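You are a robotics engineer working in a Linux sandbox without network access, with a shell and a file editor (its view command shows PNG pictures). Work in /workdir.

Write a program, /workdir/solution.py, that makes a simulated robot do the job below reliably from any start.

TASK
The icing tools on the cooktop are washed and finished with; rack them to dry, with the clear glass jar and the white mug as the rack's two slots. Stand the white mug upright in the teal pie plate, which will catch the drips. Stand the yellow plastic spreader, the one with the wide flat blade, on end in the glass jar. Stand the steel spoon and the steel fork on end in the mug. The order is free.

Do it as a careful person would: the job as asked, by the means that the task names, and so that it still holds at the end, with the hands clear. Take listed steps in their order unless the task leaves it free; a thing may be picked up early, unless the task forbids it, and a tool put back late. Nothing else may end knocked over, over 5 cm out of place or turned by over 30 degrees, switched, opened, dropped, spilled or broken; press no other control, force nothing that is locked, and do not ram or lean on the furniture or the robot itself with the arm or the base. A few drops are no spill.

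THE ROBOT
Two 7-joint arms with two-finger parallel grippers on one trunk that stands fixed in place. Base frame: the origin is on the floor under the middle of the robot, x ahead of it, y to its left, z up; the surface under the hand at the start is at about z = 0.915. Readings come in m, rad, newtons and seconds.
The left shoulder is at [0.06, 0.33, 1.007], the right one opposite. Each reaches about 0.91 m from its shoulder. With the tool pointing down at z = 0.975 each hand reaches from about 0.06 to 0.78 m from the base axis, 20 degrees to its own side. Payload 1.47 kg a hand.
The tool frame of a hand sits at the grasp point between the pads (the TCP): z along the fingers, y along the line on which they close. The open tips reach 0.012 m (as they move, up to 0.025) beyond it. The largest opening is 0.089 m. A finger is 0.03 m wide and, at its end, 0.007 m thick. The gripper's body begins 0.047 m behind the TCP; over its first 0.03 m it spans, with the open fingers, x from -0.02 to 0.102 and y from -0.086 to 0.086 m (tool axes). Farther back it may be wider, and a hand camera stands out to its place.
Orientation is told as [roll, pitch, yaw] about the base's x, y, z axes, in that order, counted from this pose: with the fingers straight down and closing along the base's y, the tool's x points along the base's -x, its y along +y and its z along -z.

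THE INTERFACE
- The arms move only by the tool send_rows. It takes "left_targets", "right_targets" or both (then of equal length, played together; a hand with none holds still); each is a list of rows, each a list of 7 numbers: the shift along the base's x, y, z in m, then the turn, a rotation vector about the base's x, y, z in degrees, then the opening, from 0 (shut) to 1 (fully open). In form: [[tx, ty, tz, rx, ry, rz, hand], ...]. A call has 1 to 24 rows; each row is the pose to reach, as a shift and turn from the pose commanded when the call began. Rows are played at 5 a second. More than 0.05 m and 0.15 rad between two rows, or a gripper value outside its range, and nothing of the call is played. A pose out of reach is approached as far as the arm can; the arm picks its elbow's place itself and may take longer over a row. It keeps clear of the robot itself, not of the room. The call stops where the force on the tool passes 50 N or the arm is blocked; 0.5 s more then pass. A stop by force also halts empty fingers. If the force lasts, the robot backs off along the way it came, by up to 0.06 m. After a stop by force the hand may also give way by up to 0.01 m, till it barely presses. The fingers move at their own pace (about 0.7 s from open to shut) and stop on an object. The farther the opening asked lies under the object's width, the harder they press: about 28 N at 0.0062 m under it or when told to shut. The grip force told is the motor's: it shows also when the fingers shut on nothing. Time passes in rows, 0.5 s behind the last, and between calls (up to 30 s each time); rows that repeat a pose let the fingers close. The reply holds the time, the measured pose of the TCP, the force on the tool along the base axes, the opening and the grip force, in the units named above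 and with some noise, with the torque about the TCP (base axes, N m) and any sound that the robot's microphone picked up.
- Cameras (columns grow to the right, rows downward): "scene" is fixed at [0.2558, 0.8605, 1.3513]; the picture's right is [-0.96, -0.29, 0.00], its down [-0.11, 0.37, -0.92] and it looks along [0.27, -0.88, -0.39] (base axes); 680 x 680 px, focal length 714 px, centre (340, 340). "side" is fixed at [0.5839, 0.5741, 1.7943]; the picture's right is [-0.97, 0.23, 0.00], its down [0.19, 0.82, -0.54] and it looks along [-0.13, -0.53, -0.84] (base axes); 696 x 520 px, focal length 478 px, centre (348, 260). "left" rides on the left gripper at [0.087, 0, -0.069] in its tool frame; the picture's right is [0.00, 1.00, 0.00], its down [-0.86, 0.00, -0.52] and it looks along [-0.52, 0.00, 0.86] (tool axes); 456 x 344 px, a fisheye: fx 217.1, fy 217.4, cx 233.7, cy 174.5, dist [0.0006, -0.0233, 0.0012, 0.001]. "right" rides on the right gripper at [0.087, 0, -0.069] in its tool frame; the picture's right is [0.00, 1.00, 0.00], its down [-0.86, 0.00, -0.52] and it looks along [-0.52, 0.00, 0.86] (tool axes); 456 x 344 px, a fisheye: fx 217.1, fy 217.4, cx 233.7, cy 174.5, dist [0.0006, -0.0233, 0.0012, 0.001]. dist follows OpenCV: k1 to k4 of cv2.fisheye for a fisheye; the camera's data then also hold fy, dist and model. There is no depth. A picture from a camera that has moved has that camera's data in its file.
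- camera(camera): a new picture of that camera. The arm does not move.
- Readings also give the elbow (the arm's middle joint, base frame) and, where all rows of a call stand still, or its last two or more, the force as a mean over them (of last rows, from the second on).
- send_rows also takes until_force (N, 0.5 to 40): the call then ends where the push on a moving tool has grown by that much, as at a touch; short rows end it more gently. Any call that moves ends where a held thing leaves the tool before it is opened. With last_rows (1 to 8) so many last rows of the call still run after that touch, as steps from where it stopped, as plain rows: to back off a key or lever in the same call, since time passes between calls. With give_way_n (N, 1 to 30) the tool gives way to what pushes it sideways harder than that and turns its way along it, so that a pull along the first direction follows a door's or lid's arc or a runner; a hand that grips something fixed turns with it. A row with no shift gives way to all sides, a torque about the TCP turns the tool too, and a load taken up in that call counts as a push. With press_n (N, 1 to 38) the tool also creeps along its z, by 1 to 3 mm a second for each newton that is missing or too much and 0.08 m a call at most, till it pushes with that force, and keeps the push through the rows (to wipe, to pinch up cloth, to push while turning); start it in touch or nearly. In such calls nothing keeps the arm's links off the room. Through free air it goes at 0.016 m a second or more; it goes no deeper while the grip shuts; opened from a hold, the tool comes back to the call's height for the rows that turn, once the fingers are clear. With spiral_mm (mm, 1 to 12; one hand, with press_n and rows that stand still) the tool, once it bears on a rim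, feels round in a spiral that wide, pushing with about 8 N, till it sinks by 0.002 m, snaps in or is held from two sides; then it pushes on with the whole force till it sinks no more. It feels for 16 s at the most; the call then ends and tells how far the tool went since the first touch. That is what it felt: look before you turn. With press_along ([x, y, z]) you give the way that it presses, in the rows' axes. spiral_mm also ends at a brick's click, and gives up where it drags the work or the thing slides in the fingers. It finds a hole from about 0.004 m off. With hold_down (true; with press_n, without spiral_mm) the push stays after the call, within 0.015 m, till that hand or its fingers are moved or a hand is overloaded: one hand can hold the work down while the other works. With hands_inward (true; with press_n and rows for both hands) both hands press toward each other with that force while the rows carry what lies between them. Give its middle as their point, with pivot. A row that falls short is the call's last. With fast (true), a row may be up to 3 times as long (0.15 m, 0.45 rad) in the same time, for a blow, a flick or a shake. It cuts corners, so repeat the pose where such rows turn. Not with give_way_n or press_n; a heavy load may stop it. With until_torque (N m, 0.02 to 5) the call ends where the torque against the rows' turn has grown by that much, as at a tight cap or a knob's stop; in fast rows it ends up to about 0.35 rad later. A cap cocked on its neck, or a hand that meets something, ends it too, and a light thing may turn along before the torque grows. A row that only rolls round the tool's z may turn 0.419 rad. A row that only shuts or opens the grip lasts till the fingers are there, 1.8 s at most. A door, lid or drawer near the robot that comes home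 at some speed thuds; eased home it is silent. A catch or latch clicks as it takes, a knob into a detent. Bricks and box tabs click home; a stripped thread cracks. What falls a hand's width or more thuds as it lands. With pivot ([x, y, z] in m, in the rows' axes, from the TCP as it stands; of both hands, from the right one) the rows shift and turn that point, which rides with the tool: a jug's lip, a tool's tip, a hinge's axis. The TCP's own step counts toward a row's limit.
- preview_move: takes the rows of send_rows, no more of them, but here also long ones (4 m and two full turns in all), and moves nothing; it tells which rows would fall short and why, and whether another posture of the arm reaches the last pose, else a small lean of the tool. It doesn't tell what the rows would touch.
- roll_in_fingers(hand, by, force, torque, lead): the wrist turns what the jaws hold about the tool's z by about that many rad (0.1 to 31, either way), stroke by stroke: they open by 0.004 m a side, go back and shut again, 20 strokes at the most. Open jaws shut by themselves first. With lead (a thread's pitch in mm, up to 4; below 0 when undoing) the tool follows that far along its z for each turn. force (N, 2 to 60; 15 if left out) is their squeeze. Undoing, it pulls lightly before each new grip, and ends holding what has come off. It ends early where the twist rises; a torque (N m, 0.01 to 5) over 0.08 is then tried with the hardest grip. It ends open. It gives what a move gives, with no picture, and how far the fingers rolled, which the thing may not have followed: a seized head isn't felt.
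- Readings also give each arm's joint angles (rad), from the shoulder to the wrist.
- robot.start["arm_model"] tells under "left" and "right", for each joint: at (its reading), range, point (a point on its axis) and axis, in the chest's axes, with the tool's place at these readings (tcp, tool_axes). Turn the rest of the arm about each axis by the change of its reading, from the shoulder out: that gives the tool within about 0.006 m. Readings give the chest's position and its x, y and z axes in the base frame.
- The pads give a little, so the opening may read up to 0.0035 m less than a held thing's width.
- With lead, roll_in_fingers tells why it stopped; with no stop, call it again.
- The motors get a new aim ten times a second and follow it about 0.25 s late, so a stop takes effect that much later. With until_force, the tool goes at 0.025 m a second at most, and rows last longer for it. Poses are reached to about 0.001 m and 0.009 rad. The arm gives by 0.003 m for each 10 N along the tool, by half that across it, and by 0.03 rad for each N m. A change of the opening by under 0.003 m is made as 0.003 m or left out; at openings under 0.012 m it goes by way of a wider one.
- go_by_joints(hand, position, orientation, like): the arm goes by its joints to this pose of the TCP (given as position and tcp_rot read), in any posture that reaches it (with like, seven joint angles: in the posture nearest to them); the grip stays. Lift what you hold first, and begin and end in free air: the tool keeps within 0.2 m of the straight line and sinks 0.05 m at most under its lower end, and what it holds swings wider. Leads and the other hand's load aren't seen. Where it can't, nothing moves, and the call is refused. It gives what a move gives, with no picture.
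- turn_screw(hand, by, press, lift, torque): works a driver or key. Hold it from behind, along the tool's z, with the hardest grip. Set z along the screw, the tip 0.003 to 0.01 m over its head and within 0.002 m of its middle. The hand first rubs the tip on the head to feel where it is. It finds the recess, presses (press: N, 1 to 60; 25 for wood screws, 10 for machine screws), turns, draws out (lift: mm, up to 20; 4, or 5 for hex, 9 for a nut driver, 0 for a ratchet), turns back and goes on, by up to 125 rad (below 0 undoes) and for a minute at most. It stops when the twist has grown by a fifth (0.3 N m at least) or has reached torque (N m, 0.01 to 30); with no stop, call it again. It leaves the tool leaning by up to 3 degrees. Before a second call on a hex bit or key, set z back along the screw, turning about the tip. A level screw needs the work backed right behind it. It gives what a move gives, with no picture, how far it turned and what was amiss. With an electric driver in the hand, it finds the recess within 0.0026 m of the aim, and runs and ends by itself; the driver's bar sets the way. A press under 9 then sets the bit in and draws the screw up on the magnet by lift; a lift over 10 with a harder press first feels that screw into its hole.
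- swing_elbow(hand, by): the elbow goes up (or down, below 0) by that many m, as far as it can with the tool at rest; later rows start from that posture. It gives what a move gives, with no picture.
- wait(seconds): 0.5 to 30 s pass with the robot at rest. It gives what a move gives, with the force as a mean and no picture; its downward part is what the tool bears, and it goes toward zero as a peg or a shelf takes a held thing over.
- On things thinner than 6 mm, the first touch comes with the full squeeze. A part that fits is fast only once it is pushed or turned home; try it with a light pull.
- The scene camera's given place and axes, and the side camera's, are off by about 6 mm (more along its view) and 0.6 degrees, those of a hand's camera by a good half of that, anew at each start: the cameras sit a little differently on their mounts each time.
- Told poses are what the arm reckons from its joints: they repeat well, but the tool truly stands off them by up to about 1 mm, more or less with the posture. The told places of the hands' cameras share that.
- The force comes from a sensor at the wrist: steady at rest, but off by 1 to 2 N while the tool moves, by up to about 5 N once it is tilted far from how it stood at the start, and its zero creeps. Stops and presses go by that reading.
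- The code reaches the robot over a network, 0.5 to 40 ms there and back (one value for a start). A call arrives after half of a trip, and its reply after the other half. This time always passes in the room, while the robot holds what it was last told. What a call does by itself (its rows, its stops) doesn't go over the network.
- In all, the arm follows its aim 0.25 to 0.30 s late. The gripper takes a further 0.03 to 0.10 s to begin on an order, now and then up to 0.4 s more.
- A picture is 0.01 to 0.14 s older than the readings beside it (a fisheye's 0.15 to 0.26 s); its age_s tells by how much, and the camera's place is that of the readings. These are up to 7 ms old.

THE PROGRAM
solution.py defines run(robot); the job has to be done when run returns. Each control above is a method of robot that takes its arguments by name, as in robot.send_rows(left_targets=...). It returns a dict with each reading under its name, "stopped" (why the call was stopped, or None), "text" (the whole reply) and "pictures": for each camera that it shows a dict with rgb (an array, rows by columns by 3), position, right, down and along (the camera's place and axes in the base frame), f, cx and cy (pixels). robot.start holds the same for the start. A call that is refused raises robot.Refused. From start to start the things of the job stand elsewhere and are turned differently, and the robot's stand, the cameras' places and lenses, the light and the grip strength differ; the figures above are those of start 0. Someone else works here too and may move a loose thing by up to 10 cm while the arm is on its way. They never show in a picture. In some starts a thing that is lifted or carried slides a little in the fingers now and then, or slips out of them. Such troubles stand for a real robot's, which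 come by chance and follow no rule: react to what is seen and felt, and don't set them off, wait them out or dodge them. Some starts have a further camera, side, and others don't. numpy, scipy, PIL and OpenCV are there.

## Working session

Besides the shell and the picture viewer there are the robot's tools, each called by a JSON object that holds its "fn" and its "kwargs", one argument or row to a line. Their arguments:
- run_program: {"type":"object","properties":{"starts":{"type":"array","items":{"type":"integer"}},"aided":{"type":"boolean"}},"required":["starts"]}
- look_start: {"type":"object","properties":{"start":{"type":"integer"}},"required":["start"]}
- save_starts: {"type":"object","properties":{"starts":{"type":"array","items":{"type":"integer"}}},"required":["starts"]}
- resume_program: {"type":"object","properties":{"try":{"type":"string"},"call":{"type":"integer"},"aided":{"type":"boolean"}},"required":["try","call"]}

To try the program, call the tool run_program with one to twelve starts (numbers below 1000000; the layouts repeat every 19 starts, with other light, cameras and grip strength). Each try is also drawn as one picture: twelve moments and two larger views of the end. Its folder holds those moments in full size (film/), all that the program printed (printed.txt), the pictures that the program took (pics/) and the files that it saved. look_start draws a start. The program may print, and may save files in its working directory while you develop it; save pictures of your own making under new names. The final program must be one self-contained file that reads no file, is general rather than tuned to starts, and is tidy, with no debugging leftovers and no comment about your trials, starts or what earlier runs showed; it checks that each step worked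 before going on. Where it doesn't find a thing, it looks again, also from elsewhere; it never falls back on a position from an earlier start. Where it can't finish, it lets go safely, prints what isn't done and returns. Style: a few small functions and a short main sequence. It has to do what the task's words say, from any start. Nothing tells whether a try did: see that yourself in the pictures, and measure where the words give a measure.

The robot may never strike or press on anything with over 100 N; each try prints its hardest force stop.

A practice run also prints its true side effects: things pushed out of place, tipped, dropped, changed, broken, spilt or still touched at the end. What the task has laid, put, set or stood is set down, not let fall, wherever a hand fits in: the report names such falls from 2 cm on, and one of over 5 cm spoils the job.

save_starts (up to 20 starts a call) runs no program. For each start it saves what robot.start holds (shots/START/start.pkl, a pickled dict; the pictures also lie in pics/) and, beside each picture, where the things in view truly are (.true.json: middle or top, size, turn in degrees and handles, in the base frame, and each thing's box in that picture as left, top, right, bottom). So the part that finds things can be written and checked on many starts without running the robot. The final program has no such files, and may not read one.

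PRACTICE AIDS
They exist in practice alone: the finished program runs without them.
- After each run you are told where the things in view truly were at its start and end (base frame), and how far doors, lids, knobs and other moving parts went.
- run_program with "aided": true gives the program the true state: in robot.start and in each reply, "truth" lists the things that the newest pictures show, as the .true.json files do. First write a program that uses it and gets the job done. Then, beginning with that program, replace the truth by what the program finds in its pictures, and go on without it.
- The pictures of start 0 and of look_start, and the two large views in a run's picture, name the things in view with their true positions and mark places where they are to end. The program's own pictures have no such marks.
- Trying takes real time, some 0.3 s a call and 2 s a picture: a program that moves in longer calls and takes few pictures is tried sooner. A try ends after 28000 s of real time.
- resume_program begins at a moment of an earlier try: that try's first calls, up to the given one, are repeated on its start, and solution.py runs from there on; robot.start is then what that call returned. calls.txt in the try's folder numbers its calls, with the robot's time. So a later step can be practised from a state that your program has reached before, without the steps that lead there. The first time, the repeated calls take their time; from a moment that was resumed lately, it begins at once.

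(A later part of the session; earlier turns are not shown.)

```bash
cd /workdir && cat src/a_kin.py src/b_move.py
```

```text
import contextlib
import functools

import cv2
import numpy as np
from scipy import ndimage
from scipy.optimize import least_squares, minimize
from scipy.spatial.transform import Rotation

# ---------------------------------------------------------------- the arms

UP = np.array([0.0, 0.0, 1.0])
TOOL_DOWN = np.diag([-1.0, 1.0, -1.0])
SHOULDER = {"left": np.array([0.06, 0.33, 1.007]), "right": np.array([0.06, -0.33, 1.007])}
MIRROR = {"left": -1.0, "right": 1.0}
# From each joint to the next, and from the last one to the TCP, with all joints at zero.
LINKS = np.array([[0, 0, 0], [0, 0, 0], [0.0525, 0, 0.293], [-0.0775, 0, 0.3425],
                  [0, 0, 0], [-0.076, 0, 0.097], [0, 0, 0.1498]])
JOINT_LOW = np.array([-3.05, -1.15, -3.05, -0.05, -3.05, -1.65, -3.05])
JOINT_HIGH = np.array([3.05, 2.05, 3.05, 3.15, 3.05, 3.10, 3.05])
STRAIGHT = 0.4  # the elbow's angle at full stretch
# Balls that cover the links: joint, place from that joint (y outward), radius.
ARM_BALLS = np.array([
    [1, 0, 0, 0, .09], [2, 0, 0, .11, .07], [2, 0, 0, .2, .055], [3, 0, -.025, 0, .068],
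    [3, 0, .092, 0, .068], [3, -.042, .085, .047, .055], [3, -.077, .07, .092, .055],
    [3, -.077, 0, .117, .055], [3, -.077, 0, .187, .05], [4, 0, .045, -.105, .045],
    [4, 0, .065, -.055, .042], [4, 0, .05, 0, .068], [5, 0, -.02, 0, .055],
    [5, -.076, 0, 0, .054], [5, -.076, 0, .065, .048]])
# Balls that cover the gripper, its camera and, last, the fingers: place in the tool frame, radius, and
# how far each moves along y with the opening.
HAND_BALLS = np.array(
    [[0, 0, -.155, .046, 0], [-.04, 0, -.098, .031, 0], [.092, 0, -.074, .022, 0], [.06, 0, -.103, .018, 0]]
    + [[0, s * y, z, radius, s * spread] for y, z, radius, spread in
       ((.018, -.115, .04, 0), (.022, -.075, .032, 0), (.04, -.052, .02, .3), (.01, -.02, .016, .5), (.004, .008, .015, .5))
       for s in (1, -1)])
OWN_BALLS = len(ARM_BALLS) + len(HAND_BALLS)


def unit(v):
    return v / np.linalg.norm(v, axis=-1, keepdims=True)


def heading(angle):
    return np.stack([np.cos(angle), np.sin(angle), np.zeros_like(angle)], -1)


def apply(rot, v):
    return np.einsum("...ij,...j->...i", rot, v)


def mesh(*axes):
    """Every combination of the values, as one array for each axis."""
    return [a.ravel() for a in np.meshgrid(*axes, indexing="ij")]


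def turned(yaw):
    return Rotation.from_rotvec(np.multiply.outer(yaw, UP)).as_matrix()


def tool_axes(yaw, tilt, roll=0.0):
    """Tool axes that lean toward the heading yaw, with the camera on the side away from it."""
    angles = np.stack(np.broadcast_arrays(yaw, roll, -tilt), -1)
    return Rotation.from_euler("ZXY", angles).as_matrix() @ TOOL_DOWN


class Pose:
    """One place with its axes, or many of them."""

    def __init__(self, pos, rot=np.eye(3)):
        self.pos, self.rot = np.asarray(pos, float), rot

    def __matmul__(self, other):
        return Pose(self.pos + apply(self.rot, other.pos), self.rot @ other.rot)

    def __getitem__(self, index):
        return Pose(self.pos[index], self.rot[index])

    def __add__(self, shift):
        return Pose(self.pos + shift, self.rot)

    def inverse(self):
        back = self.rot.swapaxes(-1, -2)
        return Pose(-apply(back, self.pos), back)

    def carry(self, points):
        """Where points (m, 3) of this frame are."""
        return self.pos[..., None, :] + points @ self.rot.swapaxes(-1, -2)

    def near(self, other, distance, angle):
        return (np.linalg.norm(self.pos - other.pos) < distance
                and Rotation.from_matrix(self.rot @ other.rot.T).magnitude() < angle)


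def chain(side, q):
    """Axes and places of the seven joints and of the tool, for postures q (n, 7)."""
    rot, place = np.tile(np.eye(3), (len(q), 1, 1)), np.tile(SHOULDER[side], (len(q), 1))
    rots, places = [], []
    for j in range(7):
        a, b = (2, 0) if j % 2 else (0, 1)
        angle = q[:, j, None] * (1 if j % 2 else MIRROR[side])
        c, s, old, rot = np.cos(angle), np.sin(angle), rot, rot.copy()
        rot[..., a], rot[..., b] = c * old[..., a] + s * old[..., b], c * old[..., b] - s * old[..., a]
        rots.append(rot)
        places.append(place)
        place = place + rot @ LINKS[j]
    return np.stack(rots + [rot * [-1, -1, 1]], 1), np.stack(places + [place], 1)


def tool_pose(side, q):
    rots, places = chain(side, q)
    return Pose(places[:, 7], rots[:, 7])


def leeway(side, q):
    """Roughly how far the arm is from the end of a joint, from full stretch, and from the wrist being over the
    shoulder, where it may flip to another posture."""
    wrist = chain(side, q)[1][:, 4] - SHOULDER[side]
    joints = np.minimum(np.minimum(q - JOINT_LOW, JOINT_HIGH - q).min(1), q[:, 3] - STRAIGHT)
    return np.minimum.reduce([joints / 4, wrist[:, 0] - 0.03, np.hypot(wrist[:, 0], wrist[:, 1]) - 0.11])


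def solve_joints(side, goal, q, steps=40):
    """Postures nearest to q that reach the tool poses, and whether each does."""
    for _ in range(steps):
        rots, places = chain(side, q)
        turn = Rotation.from_matrix(goal.rot @ rots[:, 7].swapaxes(1, 2)).as_rotvec()
        error = np.concatenate([goal.pos - places[:, 7], 0.3 * turn], 1)
        axes = np.stack([rots[:, j, :, 1] if j % 2 else MIRROR[side] * rots[:, j, :, 2] for j in range(7)], 1)
        jac = np.concatenate([np.cross(axes, places[:, 7:] - places[:, :7]), 0.3 * axes], 2)
        step = (jac @ np.linalg.solve(jac.swapaxes(1, 2) @ jac + 2e-4 * np.eye(6), error[..., None]))[..., 0]
        q = q + step / np.maximum(1, np.abs(step).max(1, keepdims=True) / 0.4)
        q[:, ::2] = (q[:, ::2] + np.pi) % (2 * np.pi) - np.pi
    return q, (leeway(side, q) > 0.02) & (np.linalg.norm(error, axis=1) < 5e-4)


# ---------------------------------------------------------------- the room

TOP = 0.915


def block(low, high, pad=0.0):
    """An obstacle: middle, half sizes, radius of its upright edges, padding all round."""
    low, high = np.array(low, float), np.array(high, float)
    return [*(low + high) / 2, *(high - low) / 2, 0.0, pad]


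def column(xy, radius, bottom, top):
    return [xy[0], xy[1], (bottom + top) / 2, 0, 0, (top - bottom) / 2, radius, 0.0]


def ball_shapes(middles, radii):
    return np.c_[middles, np.zeros((len(middles), 4)), radii]


# The fixed things around the cooktop, from the axis of the mixer's bowl.
COOKTOP = np.array([[-.305, -.24], [.27, .515]])
KITCHEN = np.array([
    block([-.31, -.24, 0], [.37, .52, TOP]),            # range
    block([-.39, -.24, 0], [0, .52, .87]),              # oven handle
    block([.27, -.24, 0], [.40, .52, 1.18]),            # backguard and knobs
    block([.37, -1, 0], [1, 1, 3]),                     # wall
    block([-.05, .61, 0], [1, 1, 3]),                   # pillar
    block([-.505, -1.2, 0], [.4, -.395, 2]),            # fridge
    block([-.556, -.43, 0], [-.5, -.397, 2]),           # fridge handles
    [.055, 0, .93, .075, 0, .017, .09, 0],              # mixer foot
    column([0, 0], .085, TOP, 1.0),                     # mixer bowl
    column([0, 0], .104, 1.0, 1.11),
    column([.17, 0], .045, TOP, 1.2),                   # mixer post
    block([-.025, 0, 1.258], [.15, 0, 1.258], .07),     # mixer head
    block([-.09, -.01, 1.25], [0, .01, 1.27], .018),
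    block([.095, 0, 1.25], [.115, .08, 1.27], .012),    # speed dial
    column([0, 0], .035, 1.1, 1.2)])                    # whisk
ROBOT_STAND = np.array([column([-.1, 0], .04, 0, 3), block([-.2, -.5, 0], [.2, .5, .75])])

# A thing's x runs toward its handle, blade or head, and its z is zero on what it rests on.
# Columns that cover the vessels: place along x, radius, height.
COLUMNS = {"mug": [(0, .04, .097), (.055, .02, .09)], "plate": [(0, .092, .03)], "jar": [(0, .035, .136)]}
# Balls that cover what is carried.
SHAFT = [[x, 0, .007, .008] for x in np.linspace(-.088, .03, 8)]
BALLS = {
    "mug": np.array([[0, 0, .03, .046], [0, 0, .07, .046], [.055, 0, .05, .025]]),
    "spreader": np.array([[x, 0, .008, .015] for x in (-.078, -.056, -.034, -.012, .012)]
                         + [[x, s * y, .003, .014] for x, y in ((.035, .01), (.058, .018), (.08, .028))
                            for s in (1, -1)] + [[.08, 0, .003, .014]]),
    "spoon": np.array(SHAFT + [[.05, 0, .008, .016], [.074, 0, .008, .02]]),
    "fork": np.array(SHAFT + [[x, 0, .008, .014] for x in (.045, .065, .085)])}
# The ends that the tools are stood on.
FOOT = {"spreader": np.array([-.09, 0, .008]), "spoon": np.array([.094, 0, .014]), "fork": np.array([.0975, 0, .018])}


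def gaps(balls, radii, shapes):
    """The least gap between any ball and any shape, for each set of balls (n, m, 3)."""
    shapes = np.reshape(shapes, (-1, 8)).astype(np.float32)
    x, y, z = np.moveaxis(balls, -1, 0).astype(np.float32, order="C")
    least = np.full(x.shape, np.inf, np.float32)
    for mx, my, mz, hx, hy, hz, radius, pad in shapes:
        if hx or hy or hz:
            flat = np.sqrt(np.maximum(np.abs(x - mx) - hx, 0) ** 2 + np.maximum(np.abs(y - my) - hy, 0) ** 2) - radius
            high = np.abs(z - mz) - hz
            gap = np.sqrt(np.maximum(flat, 0) ** 2 + np.maximum(high, 0) ** 2) + np.minimum(np.maximum(flat, high), 0)
        else:
            gap = np.sqrt((x - mx) ** 2 + (y - my) ** 2 + (z - mz) ** 2)
        np.minimum(least, gap - pad, out=least)
    return (least - radii).min(1, initial=np.inf)


class Room:
    """Where the kitchen and the loose things are."""

    def __init__(self):
        self.origin, self.fixed, self.shapes, self.poses = None, None, {}, {}
        self.doubtful = {*COLUMNS, *BALLS}  # the things that have to be searched for
        self.fallen = set()  # the things that slipped out and were not taken up since

    def set_origin(self, xy):
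        self.origin = np.array([*xy, 0.0])
        kitchen = KITCHEN + np.r_[self.origin, np.zeros(5)]
        self.fixed, self.shapes["top"] = np.vstack([kitchen[1:], ROBOT_STAND]), kitchen[:1]

    def put(self, name, pose):
        self.poses[name] = pose
        self.doubtful.discard(name)
        if name in COLUMNS:
            self.shapes[name] = np.array([column(pose.pos + x * pose.rot[:, 0], radius, TOP, pose.pos[2] + height)
                                          for x, radius, height in COLUMNS[name]])
        else:
            self.shapes[name] = ball_shapes(pose.carry(BALLS[name][:, :3]), BALLS[name][:, 3])

    def forget(self, name):
        del self.poses[name], self.shapes[name]
        self.fallen.discard(name)

    def lose(self, name, last_pose):
        self.poses[name] = last_pose
        self.doubtful.add(name)
        self.fallen.add(name)

    def mug_in_plate(self):
        return np.linalg.norm(self.poses["mug"].pos - self.poses["plate"].pos) < 0.025

    def only(self, names):
        return [shape for name in names for shape in self.shapes.get(name, [])]

    def without(self, names):
        return [*self.fixed, *self.only(set(self.shapes) - set(names))]

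    def raised_top(self, height):
        return self.shapes["top"] + [0, 0, height, 0, 0, 0, 0, 0]


# ---------------------------------------------------------------- moving

FULL_WIDTH = 0.089
EMPTY_GAP = 0.0012


class Trouble(Exception):
    """A step did not work as planned."""


@contextlib.contextmanager
def going_on():
    """Tell of a trouble and go on."""
    try:
        yield
    except Trouble as trouble:
        print(f"Going on, though {trouble}.")


class Arm:
    """One arm: its commanded pose, what it holds, and moves that keep it off the room."""

    def __init__(self, robot, side, room):
        self.robot, self.side, self.room = robot, side, room
        self.other, self.width = None, FULL_WIDTH
        self.held, self.hold = None, Pose([0, 0, 0])  # the thing in the fingers and its pose in the tool frame
        self.retreat = None  # where a straight approach began
        self.rng, self.variety = np.random.default_rng(0), 0.0  # variety: how much chance has a say in a choice
        self.read(robot.start)

    def read(self, reply, aim=None):
        self.q = np.array(reply[self.side + "_joint angles"])
        self.gap = reply[self.side + "_finger_gap"]
        self.force = np.array(reply[self.side + "_contact_force"])
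        self.at = Pose(reply[self.side + "_position"],
                       Rotation.from_euler("xyz", reply[self.side + "_tcp_rot"]).as_matrix() @ TOOL_DOWN)
        self.aim = self.at if aim is None or reply["stopped"] else aim
        if self.held and self.gap < EMPTY_GAP:
            lost, self.held = self.held, None
            self.room.lose(lost, self.at @ self.hold)
            raise Trouble(f"the {lost} slipped out")

    def balls(self, q, width=None):
        """Places (n, m, 3) and radii of the balls that cover arm, hand and load."""
        rots, places = chain(self.side, q)
        joints = ARM_BALLS[:, 0].astype(int)
        links = places[:, joints] + apply(rots[:, joints], ARM_BALLS[:, 1:4] * [1, -MIRROR[self.side], 1])
        width = np.reshape(self.gap if width is None else width, (-1, 1, 1))
        tool, load = Pose(places[:, 7], rots[:, 7]), BALLS.get(self.held, np.zeros((0, 4)))
        hand = tool.carry(HAND_BALLS[:, :3] + width * HAND_BALLS[:, 4:] * [0, 1, 0])
        balls = np.concatenate([links, hand, (tool @ self.hold).carry(load[:, :3])], 1)
        return balls, np.concatenate([ARM_BALLS[:, 4], HAND_BALLS[:, 3], load[:, 3]])

    def shapes(self, pad=0.0):
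        """The arm and then its load, as obstacles."""
        balls, radii = self.balls(self.q[None])
        return ball_shapes(balls[0], radii + pad)

    def clearance(self, q, width=None, skip=(), extra=()):
        """How far the postures keep from everything; fingers and load may touch the things in skip."""
        balls, radii = self.balls(q, width)
        body = OWN_BALLS - 4
        shoulder = ball_shapes(SHOULDER[self.side] - np.outer([0, .1], UP), [.07, .07])
        other = [] if "other arm" in skip else self.other.shapes(0.015)
        return np.minimum.reduce([gaps(balls, radii, [*self.room.without(skip), *other, *extra]),
                                  gaps(balls[:, 9:], radii[9:], shoulder),
                                  gaps(balls[:, :body], radii[:body], self.room.only(skip))])

    def postures(self, goals, tries=6):
        """Postures that reach the tool poses, and which pose each is for."""
        which = np.repeat(np.arange(len(goals.pos)), tries)
        toward = goals.pos[which] - SHOULDER[self.side]
        swivel = self.rng.normal(0, 0.6, len(which))
        seeds = np.tile([0, 0.3, 0, 1.4, 0, 1.2, 0], (len(which), 1)).astype(float)
        seeds[:, 0] = MIRROR[self.side] * np.arctan2(toward[:, 1], toward[:, 0]) - swivel
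        seeds[:, 2] = swivel
        seeds[:, 4:] += self.rng.normal(0, [0.8, 0.3, 2.0], (len(which), 3))
        seeds[::tries] = self.q
        q, ok = solve_joints(self.side, goals[which], seeds, 25)
        return q[ok], which[ok]

    def slide(self, q, shift, **how):
        """Where straight moves from the postures q end, and their least clearance on the way."""
        start, least = tool_pose(self.side, q), self.clearance(q, **how)
        steps = int(np.ceil(np.abs(shift).max() / 0.03))
        for step in range(steps):
            q, ok = solve_joints(self.side, start + shift * (step + 1) / steps, q, 5)
            least = np.where(ok, np.minimum(least, self.clearance(q, **how)), -1)
        return q, least

    @staticmethod
    def strain(q, clearance=1.0):
        """The cost of postures: a twisted or stretched arm, joints near their ends, little room."""
        cramped = (0.3 - np.minimum(q - JOINT_LOW, JOINT_HIGH - q)).clip(0).sum(1) + (0.8 - q[:, 3]).clip(0)
        tight = 85 * np.maximum(0.015 - clearance, 0) + 15 * np.maximum(0.04 - clearance, 0)
        return 0.5 * (np.abs(q[:, 2]) - 0.7).clip(0) + 2 * cramped + tight

    def effort(self, q, clearance=1.0):
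        return 0.3 * self.length(q, self.q) + self.strain(q, clearance)

    def ease(self, rests, grips, back, **how):
        """For each grip, the least strain of bringing the thing to any of the poses in which it may rest."""
        grip, rest = mesh(np.arange(len(grips.pos)), np.arange(len(rests.pos)))
        q, which = self.postures(rests[rest] @ grips[grip], 3)
        least = np.full(len(grips.pos), np.inf)
        if len(q):
            q, clearance = self.slide(q, back, **how)
            np.minimum.at(least, grip[which], self.strain(q, clearance - 0.01))
        return least

    @staticmethod
    def length(a, b):
        return np.linalg.norm((a - b) * [1.2, 1.5, 1, 1.2, 0.7, 0.7, 0.5], axis=-1)

    def bend(self, ends, corners, lack):
        """A short and low way between two postures, with corners that are bred to leave the most room."""
        mean, spread = np.linspace(*ends, corners + 2), np.zeros((corners + 2, 7))
        spread[1:-1] = self.rng.uniform(0.2, 0.6)
        for _ in range(14 if corners else 0):
            ways = self.rng.normal(mean, spread, (120, *mean.shape))
            short = lack(ways, 18 // corners + 2, 0.035)
            cost = 100 * (short.max(1) + short.mean(1)) + 0.3 * self.length(ways[:, 1:], ways[:, :-1]).sum(1)
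            cost += tool_pose(self.side, ways.reshape(-1, 7)).pos[:, 2].reshape(len(ways), -1).max(1)
            best = ways[np.argsort(cost)[:14]]
            mean, spread = best.mean(0), 0.3 * spread + 0.8 * best.std(0)
        return mean

    def route(self, goal):
        """Postures that lead from here to the goal without dipping, and with any load low over the cooktop."""
        ends = np.array([self.q, goal])
        height = gaps(*self.balls(ends), self.room.shapes["top"]).min()
        floor = self.room.raised_top(np.clip(height - 0.045, 0, 0.125))
        x, _, z = tool_pose(self.side, ends).pos.T
        front = min(*x, self.room.origin[0] - 0.24) - 0.05 if self.held else -1
        ceiling = max(*z, 1.2) + (0.11 if self.held else 0.3)

        def slack(q):
            x, _, z = tool_pose(self.side, q).pos.T
            return np.minimum.reduce([self.clearance(q, extra=floor), x - front, ceiling - z])

        def lack(ways, steps, wanted):
            q = np.linspace(ways[:, :-1], ways[:, 1:], steps, axis=2).reshape(-1, 7)
            margin = (tight + 0.04 * np.linalg.norm(q[:, None] - ends, axis=2)).min(1).clip(None, wanted)
            corners = wanted - leeway(self.side, ways[:, 1:-1].reshape(-1, 7))
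            return np.hstack([(margin - slack(q)).reshape(len(ways), -1), corners.reshape(len(ways), -1)]).clip(0)

        tight = slack(ends) - 0.002
        for corners in (0, 1, 1, 2, 2, 2, 3, 2, 3, 2, 3, 3):
            way = self.bend(ends, corners, lack)
            if not lack(way[None], 60, 0.02 if corners else 0.03).any():
                return way[1:]
        return None

    def go(self, way):
        """Travel by joints through the postures, in pieces short enough to keep to that way."""
        self.retreat = None
        for corner in way:
            pieces = int(np.ceil((np.abs(corner - self.q) * [1, 1.3, 1, 1.3, 1, 1, 0.4]).max() - 0.02))
            stops = np.linspace(self.q, corner, pieces + 1)[1:]
            for q in stops[leeway(self.side, stops) > 0.015]:
                self.step(q)

    def step(self, q, halvings=2):
        aim = tool_pose(self.side, q[None])[0]
        angles = Rotation.from_matrix(aim.rot @ TOOL_DOWN).as_euler("xyz")
        try:
            reply = self.robot.go_by_joints(hand=self.side, position=aim.pos.tolist(),
                                            orientation=angles.tolist(), like=q.tolist())
        except self.robot.Refused as refusal:
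            if not halvings:
                raise Trouble(f"the {self.side} arm refuses a move: {refusal}")
            for part in ((self.q + q) / 2, q):
                self.step(part, halvings - 1)
            return
        self.read(reply, aim)
        if reply["stopped"] or np.abs(self.q - q).max() > 0.6:
            raise Trouble(reply["stopped"] or f"the {self.side} arm took another posture")

    def hover(self, goals, back, cost, width=None, **how):
        """Stand off by back from the best of the tool poses, so that a straight move reaches it; tells which."""
        q, which = self.postures(goals)
        if len(q):
            width = np.broadcast_to(self.gap if width is None else width, cost.shape)[which]
            q, least = self.slide(q, np.broadcast_to(back, goals.pos.shape)[which], width=width, **how)
            total = cost[which] + self.effort(q, least) + self.variety * self.rng.random(len(cost))[which]
            ranked = [i for i in np.argsort(total) if least[i] > 0.003 and total[i] < np.inf]
            for i in ranked[:2] + ranked[2:12:5] + ranked[12:132:30]:
                way = self.route(q[i])
                if way is not None:
                    note("hover", self.side, "clear %.3f cost %.2f total %.2f" % (least[i], cost[which[i]], total[i]), q[i].round(2), len(way))
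                    self.go(way)
                    self.retreat = self.aim
                    return which[i]
        raise Trouble(f"the {self.side} arm finds no clear way")

    def line(self, aim, step=0.02, hold=0, **stops):
        """Move straight; tells whether a touch or a stop ended the move."""
        shift, turn = aim.pos - self.aim.pos, Rotation.from_matrix(aim.rot @ self.aim.rot.T).as_rotvec()
        count = int(min(24 - hold, max(np.linalg.norm(shift) / step, np.linalg.norm(turn) / 0.1) + 1))
        shares = np.minimum(np.arange(1, count + hold + 1) / count, 1)
        rows = [[*(s * shift), *np.degrees(s * turn), self.width / FULL_WIDTH] for s in shares]
        reply = self.robot.send_rows(**{self.side + "_targets": rows}, **stops)
        self.read(reply, aim)
        return bool(reply["stopped"])

    def fingers(self, width):
        """Open or shut the fingers; opening lets go."""
        if width != self.width:
            self.width, self.held = width, None
            self.line(self.aim, hold=2)
```

```bash
cd /workdir && cat src/c_see.py src/d_match.py
```

```text
# ---------------------------------------------------------------- the hand cameras

CAMERA = Pose([0.087, 0, -0.069], np.array([[0, -.856, -.517], [1, 0, 0], [0, -.517, .856]]))
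# Corners of a finger: place in the tool frame, and how far each moves along y with the opening.
FINGER = np.array([[x, y, z, spread] for x in (-.016, .016)
                   for y, z, spread in ((-.001, .025, .5), (.009, .025, .5), (-.001, -.03, .5), (.045, -.034, .4))])
# The burner rings that the mixer does not hide: middle (from the bowl's axis) and radius.
RINGS = np.array([[-0.1345, 0.325, 0.1036], [0.167, 0.325, 0.0737], [-0.1345, -0.056, 0.0883]])


def grid(low, high, step, z):
    """Points (rows along x, columns along y) on a level plane."""
    x, y = np.meshgrid(np.arange(low[0], high[0], step), np.arange(low[1], high[1], step), indexing="ij")
    return np.stack([x, y, np.full_like(x, z)], -1)


def nudge(values):
    """The pose made of a shift and a rotation vector."""
    return Pose(values[..., :3], Rotation.from_rotvec(values[..., 3:]).as_matrix())


class View:
    """A fisheye picture from a hand, with the part of it that the gripper leaves free."""

    def __init__(self, picture, side, gap, blockers=()):
        self.picture, self.side, self.blockers = picture, side, blockers
        self.pose = Pose(picture["position"], np.column_stack([picture[k] for k in ("right", "down", "along")]))
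        self.colour = np.sqrt(picture["rgb"].astype(np.float32) / 255)
        self.free = np.zeros(self.colour.shape[:2], np.float32)
        cv2.circle(self.free, (round(picture["cx"]), round(picture["cy"])), round(1.05 * picture["f"]), 1.0, -1)
        self.free[round(picture["cy"] + 0.57 * picture["f"]):] = 0
        for hand in (1, -1):
            corners = (FINGER[:, :3] + gap * FINGER[:, 3:] * [0, 1, 0]) * [1, hand, 1]
            cv2.fillConvexPoly(self.free, cv2.convexHull(self.pixels(corners, CAMERA).round().astype(np.int32)), 0.0)

    def pixels(self, points, pose=None):
        """Column and row of each point, as seen from the camera's pose or from another one."""
        pose, lens = pose or self.pose, self.picture
        x, y, z = np.moveaxis(((points - pose.pos[..., None, :]) @ pose.rot).astype(np.float32), -1, 0)
        aside = np.hypot(x, y) + 1e-9
        angle = np.arctan2(aside, z)
        scale = angle * np.polyval(np.float32([*lens["dist"][::-1], 1]), angle ** 2) / aside
        return np.stack([lens["cx"] + lens["f"] * x * scale, lens["cy"] + lens["fy"] * y * scale], -1)

    def sample(self, image, points, pose=None):
        """The values at the points of an image made from this picture."""
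        pixels = self.pixels(points, pose).astype(np.float32)
        values = cv2.remap(image, pixels.reshape(-1, pixels.shape[-2], 2), None, cv2.INTER_LINEAR)
        return values.reshape(pixels.shape[:-1] + image.shape[2:])

    def shows(self, points, shapes, pose=None):
        """Whether each point is in the picture with none of the shapes before it."""
        return self.unhidden(points, shapes, pose) * self.sample(self.free, points, pose)

    def unhidden(self, points, shapes, pose=None):
        toward = (pose or self.pose).pos[..., None, :] - points
        sight = points[..., None, :] + toward[..., None, :] * np.linspace(0.02, 0.9, 12)[:, None]
        return gaps(sight.reshape(-1, 12, 3), 0.002, [*shapes, *self.blockers]).reshape(toward.shape[:-1]) > 0

    def tinted(self, tint, point):
        """One mix of the colours, blurred to the same grain at the point however far it is."""
        blur = max(0.7, 0.0009 * self.picture["f"] / np.linalg.norm(point - self.pose.pos))
        return cv2.GaussianBlur(self.colour @ np.float32(tint), (0, 0), blur), blur

    def thin_lines(self):
        return cv2.morphologyEx(self.colour.mean(2), cv2.MORPH_TOPHAT, np.ones((5, 5))) * self.free


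def find_cooktop(views):
    """Where the kitchen stands, from the burner rings, after how many times better they fit there than elsewhere."""
    step = 0.002
    points = grid((0.1, -0.7), (1.3, 0.7), step, TOP)
    lines = sum(view.sample(view.thin_lines().clip(0, 0.08), points) for view in views)
    lines = cv2.GaussianBlur(lines, (0, 0), 1) - cv2.GaussianBlur(lines, (0, 0), 5)
    stencil = np.zeros((451, 451), np.float32)
    for x, y, radius in RINGS / step:
        cv2.circle(stencil, (round(y) + 225, round(x) + 225), round(radius), 1.0)
    score = cv2.filter2D(lines, -1, stencil / stencil.sum(), borderType=cv2.BORDER_CONSTANT)
    best = np.unravel_index(score.argmax(), score.shape)
    rival = score[np.linalg.norm(points - points[best], axis=2) > 0.03].max()
    return score[best] / (rival + 1e-9), tuple(points[best][:2])


def ring_sightings(view, origin):
    """Sight lines (in the camera's axes) to the burner rings as they show in a view, and the ring of each."""
    ring, angle = mesh(np.arange(len(RINGS)), np.linspace(0, 2 * np.pi, 90, endpoint=False))
    radii = RINGS[ring, 2:] + np.linspace(-0.012, 0.012, 61)
    spokes = (np.c_[RINGS[ring, :2] + origin, np.full(len(ring), TOP)][:, None]
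              + radii[..., None] * heading(angle)[:, None])
    lines = ndimage.gaussian_filter1d(view.sample(view.thin_lines(), spokes), 2)
    clear = (lines.max(1) > 0.04) & (lines.max(1) > 4 * np.median(lines, 1))
    points = spokes[np.arange(len(ring)), lines.argmax(1)][clear]
    return (points - view.pose.pos) @ view.pose.rot, RINGS[ring[clear]]


def calibrate(views, origin):
    """How each hand's camera sits off its told place, and the kitchen's place, such that the rings fit best."""
    sightings = [ring_sightings(view, origin) for view in views]
    spread = np.array([.002, .002, .003, .004, .004, .004] * 2 + [.01, .01])

    def unpack(values):
        values = values * spread
        return {"left": nudge(values[:6]), "right": nudge(values[6:12])}, origin + values[12:]

    def misfit(values, tolerance):
        (mounts, middle), errors = unpack(values), [values]
        for view, (rays, rings) in zip(views, sightings):
            pose = view.pose @ mounts[view.side]
            rays = rays @ pose.rot.T
            hits = pose.pos + rays * (TOP - pose.pos[2]) / rays[:, 2:]
            error = np.linalg.norm(hits[:, :2] - middle - rings[:, :2], axis=1) - rings[:, 2]
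            errors.append(0.7 * np.tanh(error / (tolerance * np.linalg.norm(rays, axis=1))))
        return np.concatenate(errors)

    values = np.zeros(14)
    for tolerance in (0.03, 0.012, 0.005):
        values = least_squares(misfit, values, args=[tolerance]).x
    return unpack(values)


# ---------------------------------------------------------------- finding things by their outlines

def outline(profile, face=0, spacing=0.006):
    """Points along both sides of a thing, from its half width and height along x.

    Each row has a place, the way on (with the brighter side to its left) and the face that it borders:
    1 for the top, -1 for the bottom, 0 for both."""
    run = np.r_[0, np.linalg.norm(np.diff(profile, axis=0), axis=1).cumsum()]
    marks = np.linspace(0, run[-1], 2 * int(run[-1] / spacing) + 1)
    points = np.stack([np.interp(marks, run, values) for values in np.transpose(profile)], 1)
    side = np.c_[points[1::2], unit(np.diff(points[::2], axis=0)), np.full(len(points) // 2, face)]
    return np.vstack([side * [1, -1, 1, 1, -1, 1, 1], side * [1, 1, 1, -1, -1, -1, 1]])


def oval(middle, length, width, z):
    angle = np.linspace(np.pi, 0, 19)
    return np.c_[middle + length * np.cos(angle), width * np.sin(angle), np.full(19, z)]


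def hoop(radius, z, face=0, spacing=0.006):
    return outline(oval(0, radius, radius, z), face, spacing)


def hollow(marks):
    """The same outline with its darker side in."""
    return marks * [1, 1, 1, -1, -1, -1, -1]


def upside_down(marks, height, slope):
    """The outline of a thing that rests on its top side, which has that height and slope along x."""
    return marks * [1, 1, -1, 1, 1, -1, 1] + np.outer(height + slope * marks[:, 0], [0, 0, 1, 0, 0, 0, 0])


ROUND = ("plate", "jar")
GREY = (.33, .34, .33)
# How each thing shows: the mix of colours that brings it out, the contrast that counts as an edge, how far
# its outline can be trusted to be brighter inside, and the agreement that clutter reaches too.
LOOKS = {"plate": ((-1, 1, 0), .03, .7, .2), "mug": ((1, 0, 0), .04, .4, .25), "spreader": ((.5, .5, -1), .04, .7, .3),
         "fork": (GREY, .06, .5, .33), "spoon": (GREY, .06, .5, .33), "jar": (GREY, .012, .45, .21),
         "handle": (GREY, .04, .2, .3)}
OUTLINES = {
    "plate": np.vstack([hoop(radius, .029, spacing=.012) for radius in (.09, .0925, .095)]),
    "mug": np.vstack([hoop(.04, .095, 1), hoop(.038, .004, -1), hollow(hoop(.0355, .094, -1))]
                     + [outline([[.043, .0065, z], [.059, .0065, z], [.074, .0065, end], [.075, 0, end]], face, .003)
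                        for z, end, face in ((.084, .066, 1), (.024, .044, -1))]),
    "spreader": np.vstack([outline([[x, 0, z], [x, .011, z], [x + .003, .014, z], [.004, .014, z]], face)
                           for x, z, face in ((-.0905, .016, 1), (-.0875, 0, -1))]
                          + [outline([[.0085, .0165, .002], [.074, .0415, .004], [.093, .0415, .004], [.093, 0, .004]])]),
    "fork": outline([[-.099, 0, .002], [-.095, .006, .002], [-.07, .0062, .002], [-.02, .0041, .009],
                     [.015, .003, .012], [.04, .0123, .006], [.07, .0123, .006], [.0975, .0123, .0185]]),
    "spoon": outline([[-.096, 0, .001], [-.092, .0063, .001], [-.07, .007, .001], [-.02, .0044, .007],
                      [.031, .0034, .015], *oval(.0645, .0303, .02, .015)[2:]]),
    "jar": np.vstack([hoop(.0345, .005, -1), hoop(.03, .009, 1), hollow(hoop(.026, .023, -1)), hollow(hoop(.027, .135))])}
# The sides of the round vessels: radius and two heights, in rising order where they are brighter inside.
FLANKS = {"mug": [(.04, .01, .09)], "jar": [(.035, 0, .06), (.03, .06, .015), (.034, .09, .125)]}
OUTLINES["handle"] = OUTLINES["fork"][OUTLINES["fork"][:, 0] < 0]
OUTLINES["spoon upside down"] = upside_down(OUTLINES["spoon"], 0.018, 0)
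OUTLINES["fork upside down"] = upside_down(OUTLINES["fork"], 0.013, 0.084)
LOOKS.update({"spoon upside down": LOOKS["spoon"], "fork upside down": LOOKS["fork"]})
FORMS = {name: [form for form in OUTLINES if form.startswith(name)] for name in OUTLINES}


def edge_terms(slope, contrast):
    """A slope (a complex number) capped in strength, and the same with its direction doubled to lose its sign."""
    strength = np.abs(slope) + 1e-6
    capped = slope / (strength + contrast)
    return capped, capped * slope / strength


def agreement(terms, inward, trust):
    """From -1 to 1: how well edges run along an outline whose inner side lies toward inward."""
    return (trust * terms[0] * np.conj(inward) + (1 - trust) * terms[1] * np.conj(inward) ** 2).real


def edges_toward(name, eye):
    """A thing's outline together with the upright edges that it shows to an eye in its frame."""
    facing, spacing = turned(np.arctan2(-eye[1], -eye[0])), 0.004 * np.linalg.norm(eye) / np.hypot(*eye[:2])
    marks = [OUTLINES[name]]
    for radius, start, end in FLANKS.get(name, []):
        ratio = min(radius / np.hypot(*eye[:2]), 1)
        x, y = -radius * ratio, radius * np.sqrt(1 - ratio ** 2)
        marks.append(outline([[x, y, start], [x, y, end]], 0, spacing))
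        marks[-1][:, :3] = marks[-1][:, :3] @ facing.T
    return np.vstack(marks)


def judge(views, name, near, shapes, pull=600):
    """A function that weighs the evidence for poses of a thing near the given one: under 0 it speaks against."""
    tint, contrast, trust, clutter = LOOKS[name]
    witnesses = []
    for view in views:
        eye = near.inverse().carry(view.pose.pos[None])[0]
        marks = edges_toward(name, eye)
        image, blur = view.tinted(tint, near.pos)
        slopes = np.dstack([*np.gradient(image * np.float32(2.5 * blur))[::-1], view.free])
        weight = min(1, 0.25 / np.linalg.norm(eye)) ** 2 * view.unhidden(near.carry(marks[:, :3]), shapes)
        witnesses.append((view, marks, slopes, weight))

    def evidence(poses):
        total = -pull * ((poses.carry(OUTLINES[name][:, :3]) - near.carry(OUTLINES[name][:, :3])) ** 2).sum(2).mean(1)
        for view, marks, slopes, weight in witnesses:
            points, further = poses.carry(marks[:, :3]), poses.carry(marks[:, :3] + 0.001 * marks[:, 3:6])
            eye = poses.inverse().carry(view.pose.pos[None]) - marks[:, :3]
            on_edge = marks[:, 6] * eye[..., 2] * (np.cross(marks[:, 3:6], UP) * eye).sum(-1) <= 0
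            ahead = (view.pixels(further) - view.pixels(points)) @ [1, 1j]
            inward = -1j * np.where(marks[:, 5] ** 2 > 0.9, 1, np.sign(eye[..., 2])) * ahead / (np.abs(ahead) + 1e-6)
            seen = view.sample(slopes, points)
            fit = agreement(edge_terms(seen[..., :2] @ [1, 1j], contrast), inward, trust)
            total = total + ((fit - clutter) * seen[..., 2] * on_edge) @ weight / on_edge.sum(1)
        return total

    return evidence


def refine(evidence, pose, spread, pivot=None):
    """The pose near the given one with the most evidence; spread tells how far off it may be, about the pivot."""
    rng, pivot = np.random.default_rng(0), pivot or pose
    inner = pivot.inverse() @ pose
    for scale in (1, 0.6, 0.4, 0.25, 0.12):
        tries = pivot @ nudge(np.vstack([np.zeros(6), rng.normal(0, scale, (int(300 * scale) + 50, 6)) * spread]))
        scores = evidence(tries @ inner)
        pivot = tries[scores.argmax()]
    return pivot @ inner, scores.max()


def level_edges(views, name, plane, shapes):
    """The edges that the views show on a level plane, as their mean."""
    (tint, contrast), terms, seen = LOOKS[name][:2], 0, 0.4
    for view in views:
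        weight = cv2.resize(view.shows(plane[3::6, 3::6], shapes), plane.shape[1::-1])
        along_x, along_y = np.gradient(view.sample(view.tinted(tint, plane.mean((0, 1)))[0], plane))
        terms, seen = terms + weight * np.array(edge_terms(2 * (along_x + 1j * along_y), contrast)), seen + weight
    return terms / seen


def likely_places(views, name, low, high, shapes, count=4):
    """The level poses between the corners low and high where a thing's outline fits best."""
    step, marks = 0.002, OUTLINES[name]
    pad = int(np.linalg.norm(marks[:, :2], axis=1).max() / step) + 2
    heights = np.round(marks[:, 2] / 0.006) * 0.006
    planes = {z: grid(low - pad * step, high + pad * step, step, TOP + z) for z in set(heights)}
    edges = {z: level_edges(views, name, plane, shapes) for z, plane in planes.items()}
    response = functools.cache(lambda z, k: agreement(edges[z], np.complex64(1j ** (k / 6)), LOOKS[name][2]))
    rows, columns = np.subtract(planes[heights[0]].shape[:2], 2 * pad)
    yaws = np.radians(np.arange(0, 360, 360 if name in ROUND else 3))
    scores = np.zeros((len(yaws), rows, columns), np.float32)
    for score, yaw in zip(scores, yaws):
        cells = np.round(marks[:, :3] @ turned(yaw).T / step).astype(int) + pad
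        inward = np.round((np.arctan2(marks[:, 4], marks[:, 3]) + yaw) * 12 / np.pi + 6).astype(int) % 24
        for (i, j, _), z, k in zip(cells, heights, inward):
            score += response(z, k)[i:i + rows, j:j + columns]
    best = scores.max(0)
    i, j = np.nonzero(best == ndimage.maximum_filter(best, 9))
    return [Pose([low[0] + i[k] * step, low[1] + j[k] * step, TOP], turned(yaws[scores[:, i[k], j[k]].argmax()]))
            for k in np.argsort(-best[i, j])[:count]]


def disc(rng, count, least, most):
    return np.sqrt(rng.uniform(least ** 2, most ** 2, (count, 1))) * heading(rng.uniform(0, 2 * np.pi, count))


def ways_to_stand(name, floor, count=12000):
    """Random poses in which a tool may stand in its vessel, given the middle of that one's floor."""
    rng = np.random.default_rng(0)
    if name == "spreader":
        foot, mouth = disc(rng, count, 0, 0.018), disc(rng, count, 0, 0.018) + 0.13 * UP
    else:
        foot, mouth = disc(rng, count, 0, 0.03), disc(rng, count, 0.026, 0.034) + 0.09 * UP
    x = unit(foot - mouth) * np.sign(FOOT[name][0])
    y = unit(np.cross(foot - mouth + disc(rng, count, 0, 0.06), x))
    return Pose(floor + foot, np.stack([x, y, np.cross(x, y)], -1)) @ Pose(-FOOT[name])
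```

```bash
cd /workdir && cat src/e_eyes.py
```

```text
# ---------------------------------------------------------------- keeping track of things

THINGS = ["mug", "plate", "spreader", "fork", "spoon", "jar"]
RACK = {"mug": "plate", "spreader": "jar", "fork": "mug", "spoon": "mug"}
TWIN = {"fork": "spoon", "spoon": "fork"}
# Evidence enough to find a thing anew, to see that it is where it was, and to see that it is gone.
FOUND, STILL_THERE, GONE = 0.15, 0.01, -0.06
# Corners of where a hand may go to look, and of where it waits, from the bowl's axis.
LOOKOUT = {"left": ([-.4, -.05, 1.11], [.12, .5, 1.3]), "right": ([-.4, -.24, 1.11], [.02, .2, 1.3])}
WAITING = {"left": ([-.38, .36, 1.19], [-.27, .46, 1.24]), "right": ([-.38, -.22, 1.19], [-.27, -.14, 1.24])}


class DeadEnd(Trouble):
    """A trouble that trying again does not cure."""


class Eyes:
    """Looks with the hands' cameras and tells the room where things are."""

    def __init__(self, robot):
        self.robot, self.room = robot, Room()
        self.arms = left, right = [Arm(robot, side, self.room) for side in SHOULDER]
        left.other, right.other = right, left
        self.mounts = {side: Pose([0, 0, 0]) for side in SHOULDER}
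        self.rechecked = set()  # things that were doubted, but found where they had been

    def holder(self, name):
        return next((arm for arm in self.arms if arm.held == name), None)

    def first_view(self, arm):
        return View(self.robot.start["pictures"][arm.side], arm.side, arm.gap)

    def view(self, arm):
        view = View(self.robot.camera(camera=arm.side)["pictures"][arm.side], arm.side, arm.gap)
        view.pose = view.pose @ self.mounts[arm.side]
        if self.room.origin is not None:
            view.blockers = arm.other.shapes()[:OWN_BALLS]
        return view

    def find_kitchen(self, views):
        """Find the cooktop roughly, tilting the hands up to look farther until one of them or both show it."""
        for _ in range(5):
            certainty, origin = max(find_cooktop(part) for part in (views, views[::2], views[1::2]))
            note("cooktop", certainty, origin)
            if certainty > 1.7:
                return origin
            for arm in self.arms:
                arm.line(Pose(arm.aim.pos + 0.02 * UP, Rotation.from_euler("y", -0.2).as_matrix() @ arm.aim.rot))
                views.append(self.view(arm))
        raise DeadEnd("the cooktop is not to be seen")

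    def get_bearings(self):
        """Find the kitchen, correct the cameras by it, and find the things."""
        first, views = [self.first_view(arm) for arm in self.arms], []
        self.room.set_origin(self.find_kitchen(first))
        for _ in range(5):
            self.look_around(views)
        self.mounts, origin = calibrate(first + views, np.array(find_cooktop(views)[1]))
        self.room.set_origin(origin)
        for view in views:
            view.pose = view.pose @ self.mounts[view.side]
        self.search(THINGS, views)

    def sight(self, view, cameras, points, facing=UP):
        """How well the camera of a view would show each point (m) from each pose (n)."""
        toward = cameras.pos[:, None] - points
        nearness = (0.28 / np.linalg.norm(toward, axis=2)).clip(0, 1) ** 2
        return view.shows(points, self.room.fixed, cameras) * np.abs(unit(toward) @ facing) * nearness

    def aim_at(self, arm, points, need=1.0, box=LOOKOUT, facing=UP, before=()):
        """Take the hand to where, in the box, its camera shows the points best, away from the views before."""
        count, rng, need = 400, arm.rng, np.broadcast_to(need, len(points))
        places = self.room.origin + rng.uniform(*box[arm.side], (count, 3))
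        along = unit(points[rng.choice(len(points), count, p=need / need.sum())] - places - 0.09 * UP)
        right = unit(np.cross(heading(rng.uniform(0, 2 * np.pi, count)), along))
        pitch = Rotation.from_euler("x", -rng.uniform(0, 0.35, (count, 1))).as_matrix()
        tools = Pose(places, np.stack([right, np.cross(along, right), along], -1) @ pitch @ CAMERA.rot.T)
        lens = self.first_view(arm)
        lens.blockers = arm.other.shapes()[:OWN_BALLS]
        sight = self.sight(lens, tools @ CAMERA, points, facing) @ need
        cost = -5 * sight / (sight.max() + 1e-9)
        cost += 30 * (0.25 - np.linalg.norm(places - arm.other.at.pos, axis=1)).clip(0)
        for view in before:
            cost += 20 * (0.13 - np.linalg.norm((tools @ CAMERA).pos - view.pose.pos, axis=1)).clip(0)
        best = np.argsort(cost)[:160]
        arm.hover(tools[best], 0.001 * UP, cost[best], extra=self.room.raised_top(0.14))

    def look_at(self, views, points, need=1.0):
        """Add a view of the points, by a free hand and from a new place."""
        on_left = np.average(points[:, 1] > self.room.origin[1] + 0.08, weights=np.broadcast_to(need, len(points)))
        arm = self.arms[0 if on_left > 0.5 else 1]
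        arm = arm.other if arm.held else arm
        with going_on():
            self.aim_at(arm, points, need, before=views)
        views.append(self.view(arm))

    def look_around(self, views, near=None):
        """Add a view of what the views show least of the cooktop, or of the part around the pose near."""
        corners = self.room.origin[:2] + COOKTOP
        flat = grid(corners[0] + 0.02, corners[1], 0.055, TOP + 0.01).reshape(-1, 3)
        points = np.vstack([flat, flat[flat[:, 1] < self.room.origin[1] + 0.1] + 0.11 * UP])
        points = points[gaps(points[:, None], 0.02, self.room.fixed) > 0]
        need = np.exp(-np.linalg.norm((points - near.pos)[:, :2], axis=1) / 0.06) if near else np.ones(len(points))
        for view in views:
            need *= 1 - 0.75 * self.sight(view, view.pose[None], points)[0]
        self.look_at(views, points, need)

    def stand_by(self, arm):
        """Take the hand out of the way, to its own side, looking at the rack."""
        low, high = self.room.origin + WAITING[arm.side]
        if (arm.at.pos < low - 0.01).any() or (arm.at.pos > high + 0.01).any():
            points = self.room.origin + grid((-.27, -.1), (-.14, .25), 0.05, 1.0).reshape(-1, 3)
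            self.aim_at(arm, points, box=WAITING)

    def covers(self, name):
        """The shapes that may hide a thing."""
        loads = [shape for arm in self.arms if arm.held != name for shape in arm.shapes()[OWN_BALLS:]]
        return loads + self.room.without([name, "top", "jar", "plate", "spoon", "fork", *self.room.doubtful])

    def fit(self, name, views, pose):
        """The level pose near the given one that suits the views best, and the evidence for it."""
        spread = [0.003, 0.003, 0, 0, 0, 0 if name in ROUND else 0.03]
        fits = [refine(judge(views, form, pose, self.covers(name)), pose, spread) for form in FORMS[name]]
        return max(fits, key=lambda fit: fit[1])

    def mistaken(self, name, views, pose, evidence):
        """Whether what was found is really another thing."""
        others = set(self.room.poses) - self.room.doubtful - ({"plate"} if name != "jar" else set())
        if name != "plate" and (gaps(pose.carry(OUTLINES[name][:, :3])[:, None], 0.002, self.room.only(others)) < 0).mean() > 0.3:
            return True
        return TWIN.get(name) in self.room.doubtful and self.fit(TWIN[name], views, pose)[1] > evidence

    def find(self, name, views):
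        """Note a thing if the views show it anywhere on the cooktop; else gives any pose that is worth a closer look."""
        low, high = self.room.origin[:2] + COOKTOP + [[0.02], [-0.02]]
        places = [pose for form in FORMS[name] for pose in likely_places(views, form, low, high, self.covers(name))]
        for pose, evidence in sorted((self.fit(name, views, pose) for pose in places), key=lambda fit: -fit[1]):
            note("find", name, len(views), "%.2f" % evidence, pose.pos.round(3))
            if evidence > STILL_THERE and not self.mistaken(name, views, pose, evidence):
                if evidence < FOUND:
                    return pose
                unmoved = name in self.room.poses and pose.near(self.room.poses[name], 0.01, 0.3)
                (self.rechecked.add if unmoved else self.rechecked.discard)(name)
                self.room.put(name, pose)
                break
        return None

    def search(self, names, views):
        """Find the things in the views, taking more of them as needed."""
        for turn in range(9):
            guesses = {name: self.find(name, views) for name in names if name in self.room.doubtful}
            missing = [name for name in names if name in self.room.doubtful]
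            if not missing or turn == 8:
                return
            name = missing[turn // 2 % len(missing)]
            if guesses[name] and turn % 2 == 0:
                self.look_at(views, guesses[name].carry(OUTLINES[name][::4, :3]))
            else:
                self.look_around(views, self.room.poses.get(name) if turn < 3 else None)

    def where(self, name):
        """The pose of a thing, searched for if it is in doubt."""
        if name in self.room.doubtful:
            views = []
            for _ in range(2):
                self.look_around(views, self.room.poses.get(name))
            self.search([name], views)
            if name in self.room.doubtful:
                raise DeadEnd(f"the {name} is not to be found")
        return self.room.poses[name]

    def follow(self, name, views):
        """Correct a thing's pose by the views, or else doubt it; tells whether it is about where it was."""
        old = self.room.poses[name]
        pose, evidence = self.fit(name, views, old)
        note("follow", name, "%.2f" % evidence, (pose.pos - old.pos).round(3))
        if evidence > FOUND:
            self.room.put(name, pose)
            return pose.near(old, 0.012, 0.2)
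        if evidence < (GONE if name in self.rechecked else STILL_THERE):
            self.room.doubtful.add(name)
            return False
        return True

    def views_of(self, arm, pose):
        """A view by the arm, and one by the other arm if that shows the place."""
        other = arm.other
        shown = self.first_view(other).shows(pose.pos + OUTLINES["jar"][:, :3], self.room.fixed, other.at @ CAMERA)
        return [self.view(arm)] + ([self.view(other)] if shown.mean() > 0.5 else [])

    def confirm(self, name, arm):
        """Look at a thing again; tells whether it is about where it was."""
        return self.follow(name, self.views_of(arm, self.room.poses[name]) if arm.held else [self.view(arm)])

    def check_hold(self, arm):
        """See with both cameras how the spreader has slid in the fingers; gives the views."""
        views, pose = [self.view(arm), self.view(arm.other)], arm.at @ arm.hold
        pose, evidence = refine(judge(views, "spreader", pose, self.covers("spreader")), pose,
                                [0.004, 0.001, 0.004, 0.01, 0.05, 0.01], arm.at)
        note("hold", arm.held, "%.2f" % evidence, ((arm.at.inverse() @ pose).pos - arm.hold.pos).round(3))
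        if evidence > FOUND:
            arm.hold = arm.at.inverse() @ pose
        return views

    def watch(self, arm):
        """Have the other hand look at the face of the held spreader and at the jar; tells whether that has stayed."""
        held = arm.at @ arm.hold
        points = np.vstack([held.carry(OUTLINES["spreader"][::5, :3]), self.where("jar").carry(OUTLINES["jar"][::9, :3])])
        self.aim_at(arm.other, points, facing=held.rot[:, 2])
        return self.follow("jar", self.check_hold(arm))

    def standing(self, name, views):
        """Whether the views show a thing standing in its vessel, about as it was left; it is then noted so."""
        vessel, left = self.room.poses[RACK[name]], self.room.poses[name]
        if name == "mug":
            return self.follow("plate", views) & self.follow("mug", views) and self.room.mug_in_plate()
        tries, tip = ways_to_stand(name, vessel.pos + 0.006 * UP), -FOOT[name][None]
        tries = tries[np.linalg.norm((tries.carry(tip) - left.carry(tip))[:, 0, :2], axis=1) < 0.06]
        if not len(tries.pos):
            return False
        seen = judge(views, name if name == "spreader" else "handle", tries[0], self.covers(name), pull=0)
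        scores = np.concatenate([seen(tries[k:k + 1000]) for k in range(0, len(tries.pos), 1000)])
        pose, evidence = refine(seen, tries[scores.argmax()], [0.001, 0.002, 0.002, 0.2, 0.02, 0.02])
        note("standing", name, "%.2f" % evidence)
        if evidence > FOUND:
            self.room.put(name, pose)
        return evidence > FOUND

    def racked(self, name, views):
        """Whether a thing stands where it should, by the views or by further ones from elsewhere."""
        vessel, thing = self.room.poses.get(RACK[name]), self.room.poses.get(name)
        if not vessel or not thing or np.linalg.norm((thing.pos - vessel.pos)[:2]) > 0.06:
            return False
        points = np.vstack([thing.carry(OUTLINES[name][::5, :3]), vessel.carry(OUTLINES[RACK[name]][::9, :3])])
        for arm in self.arms + self.arms:
            if self.standing(name, views):
                return True
            with going_on():
                self.aim_at(arm, points, before=views)
                views.append(self.view(arm))
        self.room.doubtful.add(name)
        return self.standing(name, views)
```

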